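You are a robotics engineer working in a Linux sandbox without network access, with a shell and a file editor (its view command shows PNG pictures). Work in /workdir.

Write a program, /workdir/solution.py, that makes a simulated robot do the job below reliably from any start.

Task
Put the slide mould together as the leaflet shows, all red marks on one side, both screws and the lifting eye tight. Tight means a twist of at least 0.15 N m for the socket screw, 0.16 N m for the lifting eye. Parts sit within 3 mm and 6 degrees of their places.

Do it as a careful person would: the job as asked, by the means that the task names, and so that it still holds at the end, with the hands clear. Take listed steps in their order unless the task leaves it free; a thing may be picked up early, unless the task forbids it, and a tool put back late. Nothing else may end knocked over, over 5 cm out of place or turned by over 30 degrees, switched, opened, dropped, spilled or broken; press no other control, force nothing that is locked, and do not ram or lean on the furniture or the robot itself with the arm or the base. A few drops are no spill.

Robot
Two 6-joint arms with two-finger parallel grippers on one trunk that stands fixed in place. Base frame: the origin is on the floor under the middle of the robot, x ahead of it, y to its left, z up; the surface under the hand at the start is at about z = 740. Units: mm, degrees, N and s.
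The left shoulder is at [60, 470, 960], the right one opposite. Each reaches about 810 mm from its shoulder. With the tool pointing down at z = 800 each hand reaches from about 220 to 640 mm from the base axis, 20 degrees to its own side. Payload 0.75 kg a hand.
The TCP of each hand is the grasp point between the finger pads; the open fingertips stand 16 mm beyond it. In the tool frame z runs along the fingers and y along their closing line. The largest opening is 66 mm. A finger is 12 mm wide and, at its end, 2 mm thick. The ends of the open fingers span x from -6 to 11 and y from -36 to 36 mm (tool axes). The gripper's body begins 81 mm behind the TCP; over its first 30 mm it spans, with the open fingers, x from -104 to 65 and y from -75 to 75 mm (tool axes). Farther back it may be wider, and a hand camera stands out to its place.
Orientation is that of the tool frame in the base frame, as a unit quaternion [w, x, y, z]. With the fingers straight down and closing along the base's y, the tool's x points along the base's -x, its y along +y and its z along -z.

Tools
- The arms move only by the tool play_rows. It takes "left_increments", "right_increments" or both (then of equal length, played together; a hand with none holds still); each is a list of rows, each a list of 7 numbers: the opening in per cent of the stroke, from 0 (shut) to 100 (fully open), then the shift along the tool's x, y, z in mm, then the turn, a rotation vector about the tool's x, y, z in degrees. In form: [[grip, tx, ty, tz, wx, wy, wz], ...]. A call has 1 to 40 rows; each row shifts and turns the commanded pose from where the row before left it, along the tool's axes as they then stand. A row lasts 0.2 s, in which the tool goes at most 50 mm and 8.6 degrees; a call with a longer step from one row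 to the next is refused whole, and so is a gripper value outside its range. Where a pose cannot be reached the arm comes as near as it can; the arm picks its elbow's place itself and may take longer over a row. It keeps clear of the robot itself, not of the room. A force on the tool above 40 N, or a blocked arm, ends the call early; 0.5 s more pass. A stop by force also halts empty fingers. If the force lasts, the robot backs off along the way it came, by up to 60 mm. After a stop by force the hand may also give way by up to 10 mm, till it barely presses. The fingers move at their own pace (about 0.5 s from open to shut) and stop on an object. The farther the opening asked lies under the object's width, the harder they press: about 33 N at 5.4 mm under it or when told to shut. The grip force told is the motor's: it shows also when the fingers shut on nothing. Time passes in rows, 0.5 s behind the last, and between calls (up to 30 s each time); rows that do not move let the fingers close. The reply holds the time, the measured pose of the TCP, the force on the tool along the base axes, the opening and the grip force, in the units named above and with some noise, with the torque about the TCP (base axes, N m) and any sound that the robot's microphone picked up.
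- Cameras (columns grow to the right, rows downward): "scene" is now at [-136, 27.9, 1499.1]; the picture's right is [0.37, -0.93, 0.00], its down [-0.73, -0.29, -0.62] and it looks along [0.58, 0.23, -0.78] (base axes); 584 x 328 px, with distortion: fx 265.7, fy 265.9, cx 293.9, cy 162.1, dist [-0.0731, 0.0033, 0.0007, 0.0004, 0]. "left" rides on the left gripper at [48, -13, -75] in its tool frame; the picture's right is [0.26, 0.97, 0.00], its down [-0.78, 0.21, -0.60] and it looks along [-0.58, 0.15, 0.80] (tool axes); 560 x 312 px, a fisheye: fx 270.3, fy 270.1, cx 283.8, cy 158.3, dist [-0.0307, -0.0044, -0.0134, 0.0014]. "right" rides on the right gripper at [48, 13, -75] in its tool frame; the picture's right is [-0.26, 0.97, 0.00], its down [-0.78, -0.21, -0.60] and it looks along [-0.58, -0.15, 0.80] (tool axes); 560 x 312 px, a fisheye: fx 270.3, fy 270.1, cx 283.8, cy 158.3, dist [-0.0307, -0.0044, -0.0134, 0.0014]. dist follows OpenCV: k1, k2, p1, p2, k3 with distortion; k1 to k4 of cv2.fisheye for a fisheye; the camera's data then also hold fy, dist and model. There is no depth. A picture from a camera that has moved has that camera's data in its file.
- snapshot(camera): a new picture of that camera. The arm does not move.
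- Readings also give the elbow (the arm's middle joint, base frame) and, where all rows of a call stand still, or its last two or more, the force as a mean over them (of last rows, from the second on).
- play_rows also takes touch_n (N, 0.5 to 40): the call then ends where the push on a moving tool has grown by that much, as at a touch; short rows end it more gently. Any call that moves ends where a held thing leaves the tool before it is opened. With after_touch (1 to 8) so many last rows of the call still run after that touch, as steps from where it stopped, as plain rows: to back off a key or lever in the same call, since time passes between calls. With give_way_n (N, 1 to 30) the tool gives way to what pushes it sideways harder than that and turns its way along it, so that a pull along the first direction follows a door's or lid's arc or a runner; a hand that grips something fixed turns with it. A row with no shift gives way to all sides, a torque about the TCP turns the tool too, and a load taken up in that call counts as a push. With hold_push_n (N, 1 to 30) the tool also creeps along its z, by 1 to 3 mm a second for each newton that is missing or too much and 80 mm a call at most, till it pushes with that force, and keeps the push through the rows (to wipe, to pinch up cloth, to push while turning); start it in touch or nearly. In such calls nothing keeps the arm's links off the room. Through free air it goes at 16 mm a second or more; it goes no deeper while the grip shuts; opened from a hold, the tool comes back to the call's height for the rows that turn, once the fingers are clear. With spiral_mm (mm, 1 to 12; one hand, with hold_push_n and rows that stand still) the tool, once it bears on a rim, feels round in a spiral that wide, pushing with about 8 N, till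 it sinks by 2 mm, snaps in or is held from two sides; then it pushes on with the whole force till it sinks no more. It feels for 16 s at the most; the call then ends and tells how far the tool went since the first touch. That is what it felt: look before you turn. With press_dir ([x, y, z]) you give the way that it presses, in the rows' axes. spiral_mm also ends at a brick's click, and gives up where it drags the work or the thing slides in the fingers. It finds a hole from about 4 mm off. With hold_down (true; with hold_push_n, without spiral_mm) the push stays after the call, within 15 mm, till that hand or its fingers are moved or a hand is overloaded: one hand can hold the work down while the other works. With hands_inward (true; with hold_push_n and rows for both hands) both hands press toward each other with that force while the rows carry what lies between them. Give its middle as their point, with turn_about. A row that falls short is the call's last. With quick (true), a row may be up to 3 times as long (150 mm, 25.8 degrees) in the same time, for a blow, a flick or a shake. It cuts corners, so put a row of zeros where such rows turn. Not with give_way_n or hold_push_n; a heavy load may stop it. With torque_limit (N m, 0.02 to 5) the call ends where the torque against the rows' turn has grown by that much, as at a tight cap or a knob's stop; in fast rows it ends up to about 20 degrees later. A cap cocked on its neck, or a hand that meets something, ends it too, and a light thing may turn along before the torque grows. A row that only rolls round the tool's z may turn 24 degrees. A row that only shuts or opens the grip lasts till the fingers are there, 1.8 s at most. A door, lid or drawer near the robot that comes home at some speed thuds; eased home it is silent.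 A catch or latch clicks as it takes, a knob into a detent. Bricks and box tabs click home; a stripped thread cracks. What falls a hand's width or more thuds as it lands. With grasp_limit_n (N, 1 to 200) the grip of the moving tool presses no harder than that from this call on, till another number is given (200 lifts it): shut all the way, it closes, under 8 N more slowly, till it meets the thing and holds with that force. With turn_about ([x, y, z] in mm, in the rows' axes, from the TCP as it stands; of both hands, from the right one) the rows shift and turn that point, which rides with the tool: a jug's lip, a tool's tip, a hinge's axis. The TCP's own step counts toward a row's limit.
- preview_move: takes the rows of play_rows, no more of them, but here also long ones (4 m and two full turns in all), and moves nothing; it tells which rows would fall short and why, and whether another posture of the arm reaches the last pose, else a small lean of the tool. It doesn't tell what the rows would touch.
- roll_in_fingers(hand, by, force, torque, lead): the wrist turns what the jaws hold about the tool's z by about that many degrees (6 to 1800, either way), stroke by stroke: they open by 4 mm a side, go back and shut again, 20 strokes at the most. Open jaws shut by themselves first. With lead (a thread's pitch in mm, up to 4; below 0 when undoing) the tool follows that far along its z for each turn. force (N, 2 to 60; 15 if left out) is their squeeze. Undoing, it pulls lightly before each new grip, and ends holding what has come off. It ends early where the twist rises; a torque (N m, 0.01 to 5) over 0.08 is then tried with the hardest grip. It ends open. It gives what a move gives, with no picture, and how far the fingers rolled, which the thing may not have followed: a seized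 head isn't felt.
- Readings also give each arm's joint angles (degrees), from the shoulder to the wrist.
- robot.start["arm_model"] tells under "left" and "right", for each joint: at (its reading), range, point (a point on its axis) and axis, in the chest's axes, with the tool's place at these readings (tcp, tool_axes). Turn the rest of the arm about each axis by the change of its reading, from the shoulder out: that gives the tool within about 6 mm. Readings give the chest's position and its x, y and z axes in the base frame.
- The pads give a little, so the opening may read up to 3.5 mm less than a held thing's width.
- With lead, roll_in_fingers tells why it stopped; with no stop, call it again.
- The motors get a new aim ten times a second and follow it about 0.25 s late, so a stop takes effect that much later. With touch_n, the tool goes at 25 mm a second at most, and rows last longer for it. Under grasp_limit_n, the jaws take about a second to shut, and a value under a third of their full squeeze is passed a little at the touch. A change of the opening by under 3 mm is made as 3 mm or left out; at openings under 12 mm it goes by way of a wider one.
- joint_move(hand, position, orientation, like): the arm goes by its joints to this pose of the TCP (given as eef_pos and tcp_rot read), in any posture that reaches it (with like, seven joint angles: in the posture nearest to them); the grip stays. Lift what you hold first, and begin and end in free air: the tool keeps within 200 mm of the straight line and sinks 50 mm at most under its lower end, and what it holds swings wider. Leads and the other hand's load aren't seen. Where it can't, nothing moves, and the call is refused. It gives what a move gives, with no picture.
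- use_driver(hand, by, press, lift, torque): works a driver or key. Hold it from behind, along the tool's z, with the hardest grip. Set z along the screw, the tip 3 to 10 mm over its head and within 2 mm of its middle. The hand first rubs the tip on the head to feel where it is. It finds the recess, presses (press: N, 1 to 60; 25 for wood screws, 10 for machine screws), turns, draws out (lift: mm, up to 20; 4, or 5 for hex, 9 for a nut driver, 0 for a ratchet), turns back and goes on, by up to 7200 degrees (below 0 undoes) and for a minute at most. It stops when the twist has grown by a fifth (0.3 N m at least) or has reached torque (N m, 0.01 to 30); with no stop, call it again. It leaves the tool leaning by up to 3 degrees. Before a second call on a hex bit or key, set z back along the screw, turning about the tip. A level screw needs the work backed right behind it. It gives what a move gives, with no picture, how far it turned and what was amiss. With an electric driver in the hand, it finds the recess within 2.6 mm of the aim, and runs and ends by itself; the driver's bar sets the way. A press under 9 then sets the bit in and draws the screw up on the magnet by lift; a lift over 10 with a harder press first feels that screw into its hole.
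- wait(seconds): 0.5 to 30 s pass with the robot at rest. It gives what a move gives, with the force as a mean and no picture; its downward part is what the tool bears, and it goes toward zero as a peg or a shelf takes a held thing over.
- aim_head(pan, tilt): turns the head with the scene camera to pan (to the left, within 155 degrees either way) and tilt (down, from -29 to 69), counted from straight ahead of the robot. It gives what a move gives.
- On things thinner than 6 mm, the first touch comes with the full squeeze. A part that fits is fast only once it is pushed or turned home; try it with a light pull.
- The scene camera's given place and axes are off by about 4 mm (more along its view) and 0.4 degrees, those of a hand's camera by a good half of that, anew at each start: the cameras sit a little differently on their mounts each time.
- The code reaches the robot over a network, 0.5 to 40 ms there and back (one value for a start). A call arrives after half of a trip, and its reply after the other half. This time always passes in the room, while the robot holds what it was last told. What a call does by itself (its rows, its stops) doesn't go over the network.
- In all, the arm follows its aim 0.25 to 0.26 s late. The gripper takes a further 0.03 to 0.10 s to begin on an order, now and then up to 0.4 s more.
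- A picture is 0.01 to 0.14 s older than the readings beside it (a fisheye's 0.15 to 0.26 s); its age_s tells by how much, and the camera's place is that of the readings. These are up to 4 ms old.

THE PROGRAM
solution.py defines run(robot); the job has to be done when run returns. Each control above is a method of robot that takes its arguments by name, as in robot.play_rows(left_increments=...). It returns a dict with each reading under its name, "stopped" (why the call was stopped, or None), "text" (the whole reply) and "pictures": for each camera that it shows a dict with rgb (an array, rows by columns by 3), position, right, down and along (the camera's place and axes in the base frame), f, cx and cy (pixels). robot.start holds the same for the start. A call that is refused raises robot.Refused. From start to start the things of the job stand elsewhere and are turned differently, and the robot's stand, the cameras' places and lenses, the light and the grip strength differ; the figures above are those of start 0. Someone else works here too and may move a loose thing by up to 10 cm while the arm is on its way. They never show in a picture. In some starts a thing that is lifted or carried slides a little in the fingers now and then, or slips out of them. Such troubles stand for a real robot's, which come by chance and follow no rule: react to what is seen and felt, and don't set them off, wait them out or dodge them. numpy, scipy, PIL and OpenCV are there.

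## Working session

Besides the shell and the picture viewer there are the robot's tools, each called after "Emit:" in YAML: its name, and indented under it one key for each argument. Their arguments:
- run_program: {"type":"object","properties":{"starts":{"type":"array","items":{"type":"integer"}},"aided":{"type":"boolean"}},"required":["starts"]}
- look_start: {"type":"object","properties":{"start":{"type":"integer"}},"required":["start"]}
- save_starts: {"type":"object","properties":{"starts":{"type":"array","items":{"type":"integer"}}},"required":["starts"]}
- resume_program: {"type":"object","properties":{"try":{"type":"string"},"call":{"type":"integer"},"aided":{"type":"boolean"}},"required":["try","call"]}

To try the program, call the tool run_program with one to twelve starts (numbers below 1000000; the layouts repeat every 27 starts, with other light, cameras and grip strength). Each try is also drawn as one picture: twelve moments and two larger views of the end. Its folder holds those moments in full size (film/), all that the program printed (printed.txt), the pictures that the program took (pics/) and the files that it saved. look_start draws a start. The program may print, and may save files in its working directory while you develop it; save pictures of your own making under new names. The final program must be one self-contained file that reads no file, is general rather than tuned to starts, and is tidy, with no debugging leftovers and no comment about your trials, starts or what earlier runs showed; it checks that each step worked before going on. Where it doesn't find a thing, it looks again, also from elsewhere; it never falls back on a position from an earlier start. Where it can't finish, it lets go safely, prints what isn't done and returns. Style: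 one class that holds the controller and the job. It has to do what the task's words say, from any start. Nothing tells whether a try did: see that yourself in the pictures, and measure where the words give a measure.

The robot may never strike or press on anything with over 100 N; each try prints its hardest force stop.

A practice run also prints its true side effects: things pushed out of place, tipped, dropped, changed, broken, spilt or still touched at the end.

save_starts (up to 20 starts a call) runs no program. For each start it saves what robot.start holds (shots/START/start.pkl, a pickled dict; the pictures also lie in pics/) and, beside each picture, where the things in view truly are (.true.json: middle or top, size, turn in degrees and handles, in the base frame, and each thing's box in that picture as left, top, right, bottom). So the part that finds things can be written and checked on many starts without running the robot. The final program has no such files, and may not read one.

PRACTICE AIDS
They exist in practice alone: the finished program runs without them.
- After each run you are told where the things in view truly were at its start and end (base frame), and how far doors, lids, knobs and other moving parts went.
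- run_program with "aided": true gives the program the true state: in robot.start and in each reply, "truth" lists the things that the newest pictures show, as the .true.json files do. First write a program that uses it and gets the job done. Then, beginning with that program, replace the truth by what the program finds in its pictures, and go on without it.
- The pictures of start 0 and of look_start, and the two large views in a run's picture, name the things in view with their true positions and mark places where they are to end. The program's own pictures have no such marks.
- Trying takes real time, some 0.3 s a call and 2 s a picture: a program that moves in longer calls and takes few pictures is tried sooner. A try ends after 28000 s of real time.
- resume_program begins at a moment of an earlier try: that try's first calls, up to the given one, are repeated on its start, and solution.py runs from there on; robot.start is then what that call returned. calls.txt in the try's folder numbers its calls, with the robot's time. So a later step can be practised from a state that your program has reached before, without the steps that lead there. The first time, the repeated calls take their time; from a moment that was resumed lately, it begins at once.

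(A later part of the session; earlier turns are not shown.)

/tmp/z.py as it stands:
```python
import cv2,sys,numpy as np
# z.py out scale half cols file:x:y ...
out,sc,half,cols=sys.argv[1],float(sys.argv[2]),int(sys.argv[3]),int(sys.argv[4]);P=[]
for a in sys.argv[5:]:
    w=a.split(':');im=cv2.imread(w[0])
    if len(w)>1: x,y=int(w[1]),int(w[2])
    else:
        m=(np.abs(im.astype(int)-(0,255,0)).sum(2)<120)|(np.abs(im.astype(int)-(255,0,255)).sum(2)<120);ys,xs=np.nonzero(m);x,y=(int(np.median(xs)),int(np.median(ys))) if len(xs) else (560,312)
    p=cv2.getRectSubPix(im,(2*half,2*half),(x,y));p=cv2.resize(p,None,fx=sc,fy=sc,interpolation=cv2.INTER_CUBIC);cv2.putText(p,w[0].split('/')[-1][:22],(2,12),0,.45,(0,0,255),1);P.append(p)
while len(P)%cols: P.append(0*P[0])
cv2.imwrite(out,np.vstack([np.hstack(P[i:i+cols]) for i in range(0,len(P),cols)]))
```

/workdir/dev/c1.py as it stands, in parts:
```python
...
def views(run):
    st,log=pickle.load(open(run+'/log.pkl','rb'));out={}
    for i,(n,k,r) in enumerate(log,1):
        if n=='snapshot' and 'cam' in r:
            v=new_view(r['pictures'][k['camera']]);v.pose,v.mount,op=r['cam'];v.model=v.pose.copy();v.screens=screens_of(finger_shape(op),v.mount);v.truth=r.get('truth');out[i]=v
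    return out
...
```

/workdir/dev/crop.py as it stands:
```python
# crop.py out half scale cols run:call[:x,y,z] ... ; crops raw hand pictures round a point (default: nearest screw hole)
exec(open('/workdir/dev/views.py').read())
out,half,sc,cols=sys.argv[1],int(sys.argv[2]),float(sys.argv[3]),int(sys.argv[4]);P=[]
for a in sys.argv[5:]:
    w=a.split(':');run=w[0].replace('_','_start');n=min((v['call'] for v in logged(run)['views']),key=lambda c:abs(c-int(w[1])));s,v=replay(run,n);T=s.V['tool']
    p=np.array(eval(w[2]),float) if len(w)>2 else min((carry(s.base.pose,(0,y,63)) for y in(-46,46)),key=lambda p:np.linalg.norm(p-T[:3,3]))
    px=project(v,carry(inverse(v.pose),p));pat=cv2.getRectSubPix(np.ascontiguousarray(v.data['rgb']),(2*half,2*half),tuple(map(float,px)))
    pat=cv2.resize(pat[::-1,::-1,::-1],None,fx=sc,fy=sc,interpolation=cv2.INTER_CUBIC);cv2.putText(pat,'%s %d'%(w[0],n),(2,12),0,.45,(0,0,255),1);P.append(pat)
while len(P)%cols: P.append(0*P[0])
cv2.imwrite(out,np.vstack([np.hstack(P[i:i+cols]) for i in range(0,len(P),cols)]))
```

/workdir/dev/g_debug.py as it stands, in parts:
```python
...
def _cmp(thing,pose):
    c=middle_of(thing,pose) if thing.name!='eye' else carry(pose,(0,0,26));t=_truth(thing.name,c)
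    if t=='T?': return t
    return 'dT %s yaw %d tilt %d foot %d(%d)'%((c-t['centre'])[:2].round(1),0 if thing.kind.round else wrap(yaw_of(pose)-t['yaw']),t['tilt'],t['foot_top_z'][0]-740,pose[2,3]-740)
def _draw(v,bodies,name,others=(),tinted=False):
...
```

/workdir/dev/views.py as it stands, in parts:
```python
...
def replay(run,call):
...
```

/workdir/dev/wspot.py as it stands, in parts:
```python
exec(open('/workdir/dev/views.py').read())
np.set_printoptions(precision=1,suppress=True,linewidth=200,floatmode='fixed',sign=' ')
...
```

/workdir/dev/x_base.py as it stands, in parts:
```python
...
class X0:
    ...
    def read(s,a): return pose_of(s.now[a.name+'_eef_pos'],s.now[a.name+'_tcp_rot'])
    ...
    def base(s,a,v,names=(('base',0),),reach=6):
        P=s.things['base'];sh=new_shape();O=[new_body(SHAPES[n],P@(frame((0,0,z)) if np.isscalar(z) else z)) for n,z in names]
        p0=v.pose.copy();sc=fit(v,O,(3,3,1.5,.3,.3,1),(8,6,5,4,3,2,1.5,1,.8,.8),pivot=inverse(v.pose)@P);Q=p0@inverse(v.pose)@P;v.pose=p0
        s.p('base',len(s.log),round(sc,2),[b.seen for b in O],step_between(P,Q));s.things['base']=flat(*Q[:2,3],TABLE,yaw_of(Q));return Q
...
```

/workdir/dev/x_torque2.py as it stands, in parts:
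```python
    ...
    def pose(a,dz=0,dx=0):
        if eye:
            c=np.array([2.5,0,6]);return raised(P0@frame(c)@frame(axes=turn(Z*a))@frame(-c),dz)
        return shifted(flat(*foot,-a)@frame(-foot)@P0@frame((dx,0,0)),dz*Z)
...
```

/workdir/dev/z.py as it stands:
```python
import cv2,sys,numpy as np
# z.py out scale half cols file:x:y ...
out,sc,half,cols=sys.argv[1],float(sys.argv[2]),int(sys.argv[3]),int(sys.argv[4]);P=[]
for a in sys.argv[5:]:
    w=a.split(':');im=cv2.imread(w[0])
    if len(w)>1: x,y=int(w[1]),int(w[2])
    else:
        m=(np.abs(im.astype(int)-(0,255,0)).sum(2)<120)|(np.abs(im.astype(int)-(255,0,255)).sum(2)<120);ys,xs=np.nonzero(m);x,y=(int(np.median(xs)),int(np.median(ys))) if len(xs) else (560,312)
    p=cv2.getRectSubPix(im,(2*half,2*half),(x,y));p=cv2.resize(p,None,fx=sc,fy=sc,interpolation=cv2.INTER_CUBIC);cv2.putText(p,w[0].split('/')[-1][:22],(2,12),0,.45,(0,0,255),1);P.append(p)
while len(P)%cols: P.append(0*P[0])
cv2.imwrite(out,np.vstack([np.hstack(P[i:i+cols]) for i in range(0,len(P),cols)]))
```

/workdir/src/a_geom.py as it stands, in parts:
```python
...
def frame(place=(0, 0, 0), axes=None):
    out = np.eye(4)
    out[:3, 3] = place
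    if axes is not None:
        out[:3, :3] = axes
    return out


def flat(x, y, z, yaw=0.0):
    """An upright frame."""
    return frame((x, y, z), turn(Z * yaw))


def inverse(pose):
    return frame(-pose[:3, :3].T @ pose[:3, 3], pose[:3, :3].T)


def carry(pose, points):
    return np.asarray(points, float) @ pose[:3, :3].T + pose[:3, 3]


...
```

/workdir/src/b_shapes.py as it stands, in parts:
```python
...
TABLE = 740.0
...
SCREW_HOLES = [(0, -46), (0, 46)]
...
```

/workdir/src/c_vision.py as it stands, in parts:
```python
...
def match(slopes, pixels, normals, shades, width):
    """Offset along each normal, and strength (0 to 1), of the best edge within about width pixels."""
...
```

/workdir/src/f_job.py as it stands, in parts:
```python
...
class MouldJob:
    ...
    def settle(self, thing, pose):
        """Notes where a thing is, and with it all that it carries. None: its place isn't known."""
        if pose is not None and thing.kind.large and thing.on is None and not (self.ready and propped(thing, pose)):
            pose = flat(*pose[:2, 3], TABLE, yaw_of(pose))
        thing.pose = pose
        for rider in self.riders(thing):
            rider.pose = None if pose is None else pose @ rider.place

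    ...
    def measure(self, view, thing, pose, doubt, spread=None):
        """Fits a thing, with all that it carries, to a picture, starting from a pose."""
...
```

```bash
cd /workdir; cat > dev/wgain.py <<'E'
exec(open('/workdir/dev/views.py').read())
import re
def cases():
    for f in sorted(glob.glob('runs/04[89]_*/out.txt')):
        run=f.split('/')[1]
        for l in open(f):
            m=re.match(r'(\d+)\s+seated washer (\S+) .* foot 63\(',l)
            if m: yield run,int(m.group(1)),float(m.group(2))
out=[]
for run,call,sc in cases():
    if sc>0.66 and call%3: continue
    s,v=replay(run,call);s.ready=True
    if 'washer' not in s.V['T'] or 'base' not in s.V['T']: continue
    W=[t for t in s.things if t.name=='washer' and t.on is s.base]
    if not W: continue
    w=min(W,key=lambda t:np.linalg.norm(t.pose[:2,3]-s.V['tool'][:2,3])) if len(W)==1 else W[-1]
    w.on=None;u=s.measure(v,s.base,s.base.pose,3);w.on=s.base
    if u.score>.45: s.settle(s.base,u.pose)
    B=s.V['T']['base'][0];TB=flat(*B['centre'][:2],TABLE,B['yaw'])
    T=[carry(inverse(TB),t['centre'])[:2] for t in s.V['T']['washer'] if t['foot_top_z'][0]>795]
    res=[]
    hole=min(SCREW_HOLES,key=lambda h:np.linalg.norm(w.place[:2,3]-h))
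    for gain in (1,2,3.5):
        vv=Record(**{**vars(v),'slopes':[g*gain for g in v.slopes]})
        F=[]
        for dx in np.arange(-14,15,2.5):
            for dy in np.arange(-14,15,2.5):
                if abs(hole[1]+dy)>56 or np.hypot(dx,dy)>14: continue
                f=s.measure(vv,w,s.base.pose@frame((hole[0]+dx,hole[1]+dy,63)),1.2,(1.5,1.5,0,0,0,0));p=carry(inverse(s.base.pose),f.pose[:3,3])[:2]
                if f.seen[0]>=22: F.append((f.score,min([np.linalg.norm(p-t) for t in T]+[99])))
        res.append('%2d/%2d'%(100*max([a for a,d in F if d<3]+[0]),100*max([a for a,d in F if d>4.5]+[0])))
    print(run[:3]+'_'+run[9:],call,sc,*res,flush=True)
E
time python3 dev/wgain.py 2>&1 | column -c 200
```

```text
bash: column: command not found

real	0m5.620s
user	0m5.854s
sys	0m0.239s
```

```bash
cd /workdir; time python3 dev/wgain.py 2>&1 | paste - - | cut -c1-150
```

```text
048_100 1119 0.81 81/35 83/37 83/39	048_100 1245 0.57 59/37 62/43 62/46
048_100 1515 0.77  0/ 0  0/ 0  0/ 0	048_100 1558 0.66  0/ 0  0/ 0  0/ 0
048_100 1574 0.63  0/ 0  0/ 0  0/ 0	048_100 1599 0.64  0/ 0  0/ 0  0/ 0
048_100 1620 0.69  0/ 0  0/ 0  0/ 0	048_101 894 0.7  0/ 0  0/ 0  0/ 0
048_101 1080 0.74  0/ 0  0/ 0  0/ 0	048_104 921 0.77 75/31 77/34 77/40
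048_104 1100 0.61  0/ 0  0/ 0  0/ 0	048_85 906 0.58 57/35 60/38 60/39
048_85 945 0.6 62/49 66/53 66/54	048_85 1001 0.38 64/41 64/41 64/43
048_85 1004 0.38 52/43 54/45  0/45	048_85 1007 0.38 66/41 66/45 66/46
048_85 1010 0.38 44/44 46/44 49/44	048_85 1058 0.25 39/38 42/41 42/44
048_85 1061 0.24 70/33 71/38 71/39	048_87 834 0.43  0/30  0/31  0/32
048_87 837 0.38  0/ 0  0/ 0  0/ 0	048_87 887 0.39  0/ 0  0/ 0  0/ 0
048_87 890 0.39  0/ 0  0/ 0  0/ 0	048_91 882 0.74  0/ 0  0/ 0  0/ 0
048_91 1086 0.72  0/27  0/34  0/42	048_93 1203 0.78  0/11  0/12  0/15
048_95 849 0.82 83/45 86/48 86/48	048_95 879 0.73 61/27 64/33 64/36
048_95 1014 0.78  0/ 0  0/ 0  0/ 0	049_109 837 0.63 64/25 68/32 71/41
049_109 865 0.43  0/ 0  0/ 0  0/ 0	049_109 868 0.32  0/ 0  0/ 0  0/ 0
049_109 871 0.43  0/ 0  0/ 0  0/ 0	049_109 874 0.34  0/ 0  0/ 0  0/ 0
049_109 919 0.53 53/45 57/50 58/51	049_109 922 0.56  0/ 0  0/ 0  0/ 0
049_109 925 0.59 61/34 62/40 62/42	049_109 951 0.61 59/35 61/39 61/41
049_109 1074 0.5  0/ 0  0/ 0  0/ 0	049_109 1077 0.56  0/ 0  0/ 0  0/ 0
049_109 1106 0.56  0/11  0/16  0/28	049_110 798 0.75 74/27 79/31 80/37
049_110 849 0.88 87/35 88/39 88/42	049_110 975 0.7  0/ 0  0/ 0  0/ 0
049_110 1038 0.71 49/38 50/53 51/61	049_112 1062 0.68  0/ 0  0/ 0  0/ 0
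049_113 846 0.77 75/30 80/36 81/39	049_113 1054 0.62  0/ 0  0/ 0  0/ 0
049_114 816 0.84  0/ 0  0/ 0  0/ 0	049_114 838 0.52 51/37 56/42 56/45
049_114 985 0.56  0/16  0/18  0/21	049_114 1017 0.59  0/17  0/19  0/24
049_119 798 0.65 62/25 64/30 64/34	049_119 872 0.62 64/40 68/45 68/46
049_119 903 0.75 59/52 63/55 63/55	049_119 1038 0.63  0/ 0  0/ 0  0/ 0
049_123 813 0.25 76/32 79/38 79/41	049_123 816 0.32 78/32 80/37 80/41
049_123 819 0.25 78/34 80/39 80/43	049_123 822 0.31 77/33 79/36 79/37
049_123 872 0.6  0/37  0/41  0/44	049_123 875 0.46 66/51 67/54 69/56
049_123 879 0.29 77/30 80/38 80/46	049_123 882 0.31 79/32 81/36 81/37
049_123 885 0.28 72/32 78/36 79/41	049_123 888 0.27 71/31 75/35 77/38
049_123 928 0.3 76/32 78/37 79/42	049_123 931 0.27 80/30 82/35 84/37
049_127 891 0.83  0/ 0  0/ 0  0/ 0	049_127 913 0.6 58/36 63/40 65/42
049_127 1083 0.7  0/31  0/32  0/43	049_127 1125 0.82  0/25  0/31  0/41
049_127 1143 0.81  0/33  0/38  0/43	049_130 909 0.88 86/38 87/40 87/42
049_130 937 0.52  0/ 0  0/ 0  0/ 0	049_130 962 0.65 63/41 68/46 68/47
049_130 994 0.65 64/39 67/46 68/50	049_130 1012 0.65 63/39 66/45 70/48
049_130 1044 0.78 75/49 81/52 82/52	049_130 1190 0.52  0/ 0  0/ 0  0/ 0
049_130 1221 0.73  0/ 0  0/ 0  0/ 0	049_134 822 0.84 81/32 85/37 85/38
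049_134 903 0.85 83/31 84/34 84/35	
real	2m48.996s
user	2m45.523s
sys	0m0.569s
```

```bash
cd /workdir; python3 dev/z.py v/a.png 2.5 50 4 runs/049_start109/dbg/{0837,0865,0868,0871,0874,0919,0922,1074}_seated_washer.jpg runs/048_start87/dbg/{0834,0837}_seated_washer.jpg runs/048_start85/dbg/{1001,1010}_seated_washer.jpg; python3 dev/crop.py v/b.png 25 5 4 049_109:865:428,311,803 049_109:868:428,311,803 049_109:919:428,311,803 049_109:922:428,311,803; python3 -c "
import cv2,numpy as np
a=cv2.imread('/workdir/v/a.png');b=cv2.imread('/workdir/v/b.png');cv2.imwrite('/workdir/v/a.png',np.vstack([a,b]))"; sed -n "/^def washer\|'washer'/p" src/b_shapes.py
```

```text
    shapes = {name: new_shape() for name in ('insert', 'core', 'rack', 'pin', 'screw', 'washer', 'size plug',
    add_rod(shapes['washer'], 0, 0, 8, 0, 1.6, foot=None)
    shapes['washer'].rods.clear()
    add_ring(shapes['washer'], 0, 0, 1.6, 4.3)
```

View /workdir/v/a.png

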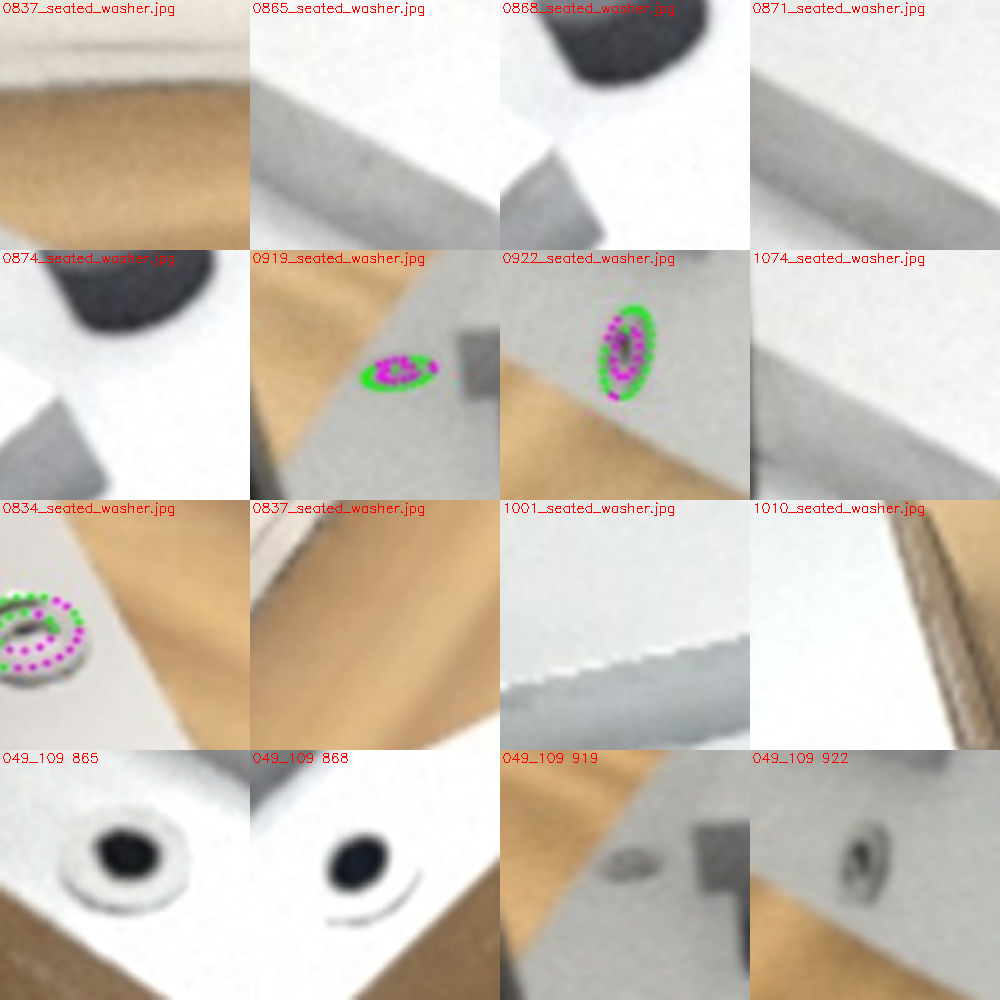

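```bash
cd /workdir; sed -n '/^def table_map/,/^def come_to_rest/p' src/e_plan.py; sed -n '/^def headroom/,/^def new_station/p' src/e_plan.py; sed -n '/^def viewpoints/,/^def [a-z_]*(/p' src/*.py
```

```text
def table_map(view, known):
    """What the scene picture shows besides the table and known bodies: wide areas, and all that needs a wide berth."""
    strange = sample(view, view.colours['any'] * uncovered(view, known), grid(MAP_X, MAP_Y, TABLE + 4)) > 0.5
    strange = strange.astype(np.uint8)
    for body in known:
        cv2.fillConvexPoly(strange, outline_of(carry(body.pose, body.kind.points)), 0)
    wide = cv2.morphologyEx(cv2.morphologyEx(strange, cv2.MORPH_CLOSE, disc(8)), cv2.MORPH_OPEN, disc(56))
    front = cv2.dilate(wide * (MAP_X < 270)[:, None], disc(8)) > 0
    strange[front & ~np.roll(front, -16, 0)] = 0
    return wide > 0, strange > 0


def back_wall(wide):
    """Heights over the table of the leaflets, which lean back from where the bare table ends."""
    bare = ~wide & (MAP_X > TRUNK_FRONT)[:, None]
    behind = wide & (MAP_X > 530)[:, None] & (np.cumsum(bare, 0) * CELL > 60)
    behind = cv2.morphologyEx(np.maximum.accumulate(behind, 0).astype(np.uint8), cv2.MORPH_OPEN, np.ones((1, 61)))
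    return np.minimum(270, np.cumsum(behind, 0) * CELL * 1.7 + 10 * behind)


def heights_of(bodies, wall):
    """A height map of the leaflets and some bodies."""
    tops = (TABLE + wall).astype(np.float32)
    for body in bodies:
        for solid in body.shape.solids:
            points = carry(body.pose, solid.points)
            layer = np.zeros_like(tops)
            cv2.fillConvexPoly(layer, outline_of(points), points[:, 2].max())
            np.maximum(tops, layer, out=tops)
    return tops


def new_room(bodies, wall, clutter, bound=570):
    """Height maps of all that stands about, grown a little (near), more (wide) and much (far).

    free tells how far each place is from anything, known or not. Nothing is to be put down left of bound."""
    tops = heights_of(bodies, wall)
    taken = (tops > TABLE + 0.5) | (cv2.dilate(clutter.astype(np.uint8), np.ones((31, 31))) > 0)
    return Record(near=cv2.dilate(tops, disc(4)), wide=cv2.dilate(tops, disc(12)), far=cv2.dilate(tops, np.ones((21, 21))),
                  free=cv2.distanceTransform((~taken).astype(np.uint8), cv2.DIST_L2, 3).clip(0, 500) * CELL, bound=bound)


def come_to_rest(tops, kind, pose):
def headroom(tops, poses, points):
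    """For each pose, how high the lowest of the points is over a height map."""
    there = spread_over(poses, points)
    return (there[..., 2] - tops[cells_of(there)]).min(-1)


def trunk_gap(arm, poses, points):
    """For each pose of the tool, how far the hand and the points keep from the trunk, truly and as the robot reckons."""
    gaps = np.full(len(poses), 50.0)
    near = (poses[:, 0, 3] < TRUNK_FRONT + 220) & (poses[:, 2, 3] < TRUNK_TOP + 100)
    if near.any():
        there = spread_over(np.array([poses[near], as_read(arm, poses[near])]), np.vstack([points, HAND_CORNERS, WRIST]))
        true, read = np.maximum(there[..., 0] - TRUNK_FRONT, there[..., 2] - TRUNK_TOP).min(-1)
        gaps[near] = np.minimum(true + 4, read)
    return gaps


def clearance(arm, room, poses, points):
    """For each pose of the tool, how far the hand and the points keep from all that stands about."""
    return np.minimum(headroom(room.wide, poses, np.vstack([points, BODY_POINTS])), trunk_gap(arm, poses, points) + 4)


def posture_costs(arm, tools):
    """How awkward each pose of the tool is for an arm; infinite where it is out of reach."""
    joints, spare = solve(arm, tools)
    cost = (4 * ramp(spare, 30, 6) + 20 * ramp(spare, 6, -2) + 3 * ramp(joints[..., 4], 35, 15) + 3 * ramp(np.abs(joints[..., 3]), 70, 160)
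            + np.abs(joints[..., 5]) / 180 + 3 * ramp(np.abs(joints[..., 5]), 145, 165))
    good = (spare > 0) & (joints[..., 4] > 15) & (joints[..., 4] < 119) & (np.abs(joints[..., [3, 5]]) < 165).all(-1)
    return np.where(good, cost, np.inf)


def tool_costs(arm, room, tools, fingers, rise, tight=False):
    """The risk of having the tool at each of many poses, from which it must be able to rise."""
    costs = np.where(tools[:, 2, 2] < -0.4, posture_costs(arm, tools), np.inf)
    reached = np.flatnonzero(np.isfinite(costs))
    tools = tools[reached]
    sunk = -headroom(room.near, tools, fingers) - (6 if tight else 0)
    gap, trunk = headroom(room.wide, tools, BODY_POINTS), trunk_gap(arm, tools, fingers[::2])
    bad = (spread_over(tools, fingers)[..., 2].min(-1) < TABLE - 0.6) | (sunk > 4.5) | (gap < -3)
    bad |= (solve(arm, raised_all(tools, rise))[1] < 3) | (trunk < 0)
    extra = (4 * np.clip(sunk - 0.6, 0, None) + 2 * (headroom(room.wide, tools, fingers) < -0.6)
             + 3 * np.clip(5 - gap, 0, None) + 2 * (headroom(room.far, tools, BODY_POINTS) < 10)
             + 3 * ramp(trunk, 16, 6) + 10 * ramp(trunk, 6, 0))
    costs[reached] += np.where(bad, np.inf, extra)
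    return costs


def grasp_costs(arm, room, poses, grasp, seat, putting):
    """The risk of taking or putting a part with a grasp at each of many poses, on the table or in a seat."""
    if putting and seat and (grasp.rough or seat.thread and not grasp.firm):
        return np.full(len(poses), np.inf)
    tools = poses @ (grasp.held if putting else grasp.pose)
    tools[:, 2, 3] += max(seat.short if seat else 0, grasp.short) if putting else 0
    tight = bool(seat and seat.tight)
    costs = tool_costs(arm, room, tools, grasp.snug if tight else grasp.fingers, lift_from(seat), tight)
    return costs + 6 * ramp(solve(arm, tools)[1], 25, 6) if putting and seat else costs


def lift_from(seat):
    """How far a part is lifted straight up from its seat, or from the table."""
    return max(45, seat.entry + 25 if seat else 0)


def spins_of(pose, step=15):
    return np.array([pose @ flat(0, 0, 0, angle) for angle in range(0, 360, step)])


def new_station(poses, seat=None, cost=0.0):
def viewpoints(arm, point, distance, tilts, rolls, lowest=0):
    """Poses of the tool from which the hand's camera looks at a point."""
    target = carry(arm.mount, distance * unit(Z - 0.2 * Y))
    tools = []
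    for roll in rolls:
        for tilt in tilts:
            axes = turn(Z * heading(point - arm.root[:3, 3])) @ turn(-Y * tilt) @ DOWN @ turn(Z * roll)
            tool = frame(point - axes @ target, axes)
            tools.append(raised(tool, max(0, lowest - tool[2, 3])))
    return tools


def new_sighting(arm, joints, view, thing, found):
```

```bash
cd /workdir; cat > /tmp/h.py <<'E'
import pickle,glob,numpy as np
for f in sorted(glob.glob('/workdir/runs/04[89]_*/log.pkl')):
    V=pickle.load(open(f,'rb'))['views'];o=[]
    for a,b in zip(V,V[1:]+[V[-1]]):
        if a['part']=='washer' and a['arm']=='left' and b['part']!='washer': o.append('%d:(%.1f %.1f)'%(a['call'],a['hold'][0,3],a['hold'][2,3]))
    print(f.split('/')[-2],*o)
E
python3 /tmp/h.py; sed -n '/^def new_grasp/,/^def lying_grasps/p' src/e_plan.py; grep -n "^TIPS" -A3 src/*.py
```

```text
048_start100 1105:(2.5 16.6) 1211:(6.8 16.7) 1480:(9.0 15.8) 1635:(-0.1 16.7)
048_start101 831:(-3.2 16.0) 882:(2.1 16.0)
048_start103
048_start104 831:(-1.6 16.0) 882:(4.1 16.0)
048_start18
048_start69
048_start85 823:(-2.1 15.9) 872:(1.8 16.0)
048_start87 769:(2.4 16.0) 818:(3.6 16.0)
048_start91 821:(6.7 16.0) 870:(3.7 16.0)
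048_start93 723:(1.7 15.9) 775:(3.0 16.0) 899:(3.8 16.0) 928:(3.1 16.0)
048_start95 768:(0.2 16.0) 815:(3.7 16.5) 867:(4.6 16.0)
048_start98
049_start109 825:(3.9 16.0) 853:(4.5 14.6)
049_start110 786:(4.6 16.0) 814:(4.1 14.7)
049_start112 823:(3.2 16.0) 877:(6.2 16.0)
049_start113 834:(2.7 16.0) 893:(-0.0 16.0)
049_start114 752:(3.2 16.0) 806:(-0.7 16.0)
049_start116
049_start119 784:(3.7 16.0) 840:(1.3 16.0)
049_start123 801:(-4.3 16.0)
049_start125
049_start127 822:(1.8 16.7) 879:(7.9 16.3)
049_start130 897:(1.0 16.0) 925:(5.4 15.3)
049_start134 808:(3.0 16.0) 866:(3.3 16.0)
def new_grasp(point, azimuth, lean, width, floor=None, play=14, cost=0.0, depth=4.0, resting=False, firm=False):
    """A pose of the tool in a part's frame: the pads meet at point, or with their tips at the height floor.

    The tool leans about its closing line. play is how much wider than the part the jaws open.
    resting: the tips stand on what the part lies on. firm: a thread can be started with it.
    held is the tool's pose once the part hangs in the fingers."""
    axes = turn(Z * azimuth) @ turn(-Y * lean) @ DOWN
    pose = frame(np.array(point, float) - axes @ (PAD, 0, 16 - depth), axes)
    if floor is not None:
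        pose = raised(pose, floor - carry(pose, TIPS)[:, 2].min())
    opening = min(STROKE, width + play)
    return Record(pose=pose, held=pose, width=width, opening=opening, cost=cost, resting=resting, firm=firm, rough=False,
                  short=max(0, -(floor or 0)), middle=np.array([PAD, 0, 16 - depth]),
                  fingers=np.vstack([finger_points(opening), finger_points(width)[::3]]),
                  snug=finger_points(width + 4))


def upright_grasps(point, width, floor, scale, most, azimuths=(0,), cost=0.0, leans=None, **options):
    """Grasps from above with leans up to most; the risk of a lean grows with its square over scale."""
    return [new_grasp((*point, 0), azimuth, lean, width, floor, cost=cost + (lean / scale) ** 2, **options)
            for azimuth in azimuths for lean in leans or range(-most, most + 1, 6)]


def lying_grasps(height, width, azimuths=(0,), leans=(50, 56, 62, 76, 90, 110, 124, 130), cost=30.0, sides=(1, -1), **options):
src/e_plan.py:4:TIPS = np.array([(-1.4, 0, 16), (8.7, 0, 16)])
src/e_plan.py-5-HOVER = 72.0
src/e_plan.py-6-HOP_COST = 7.0
src/e_plan.py-7-HAND_CORNERS = np.array([(x, side * y, z) for side in (1, -1) for x, y, z in (
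```

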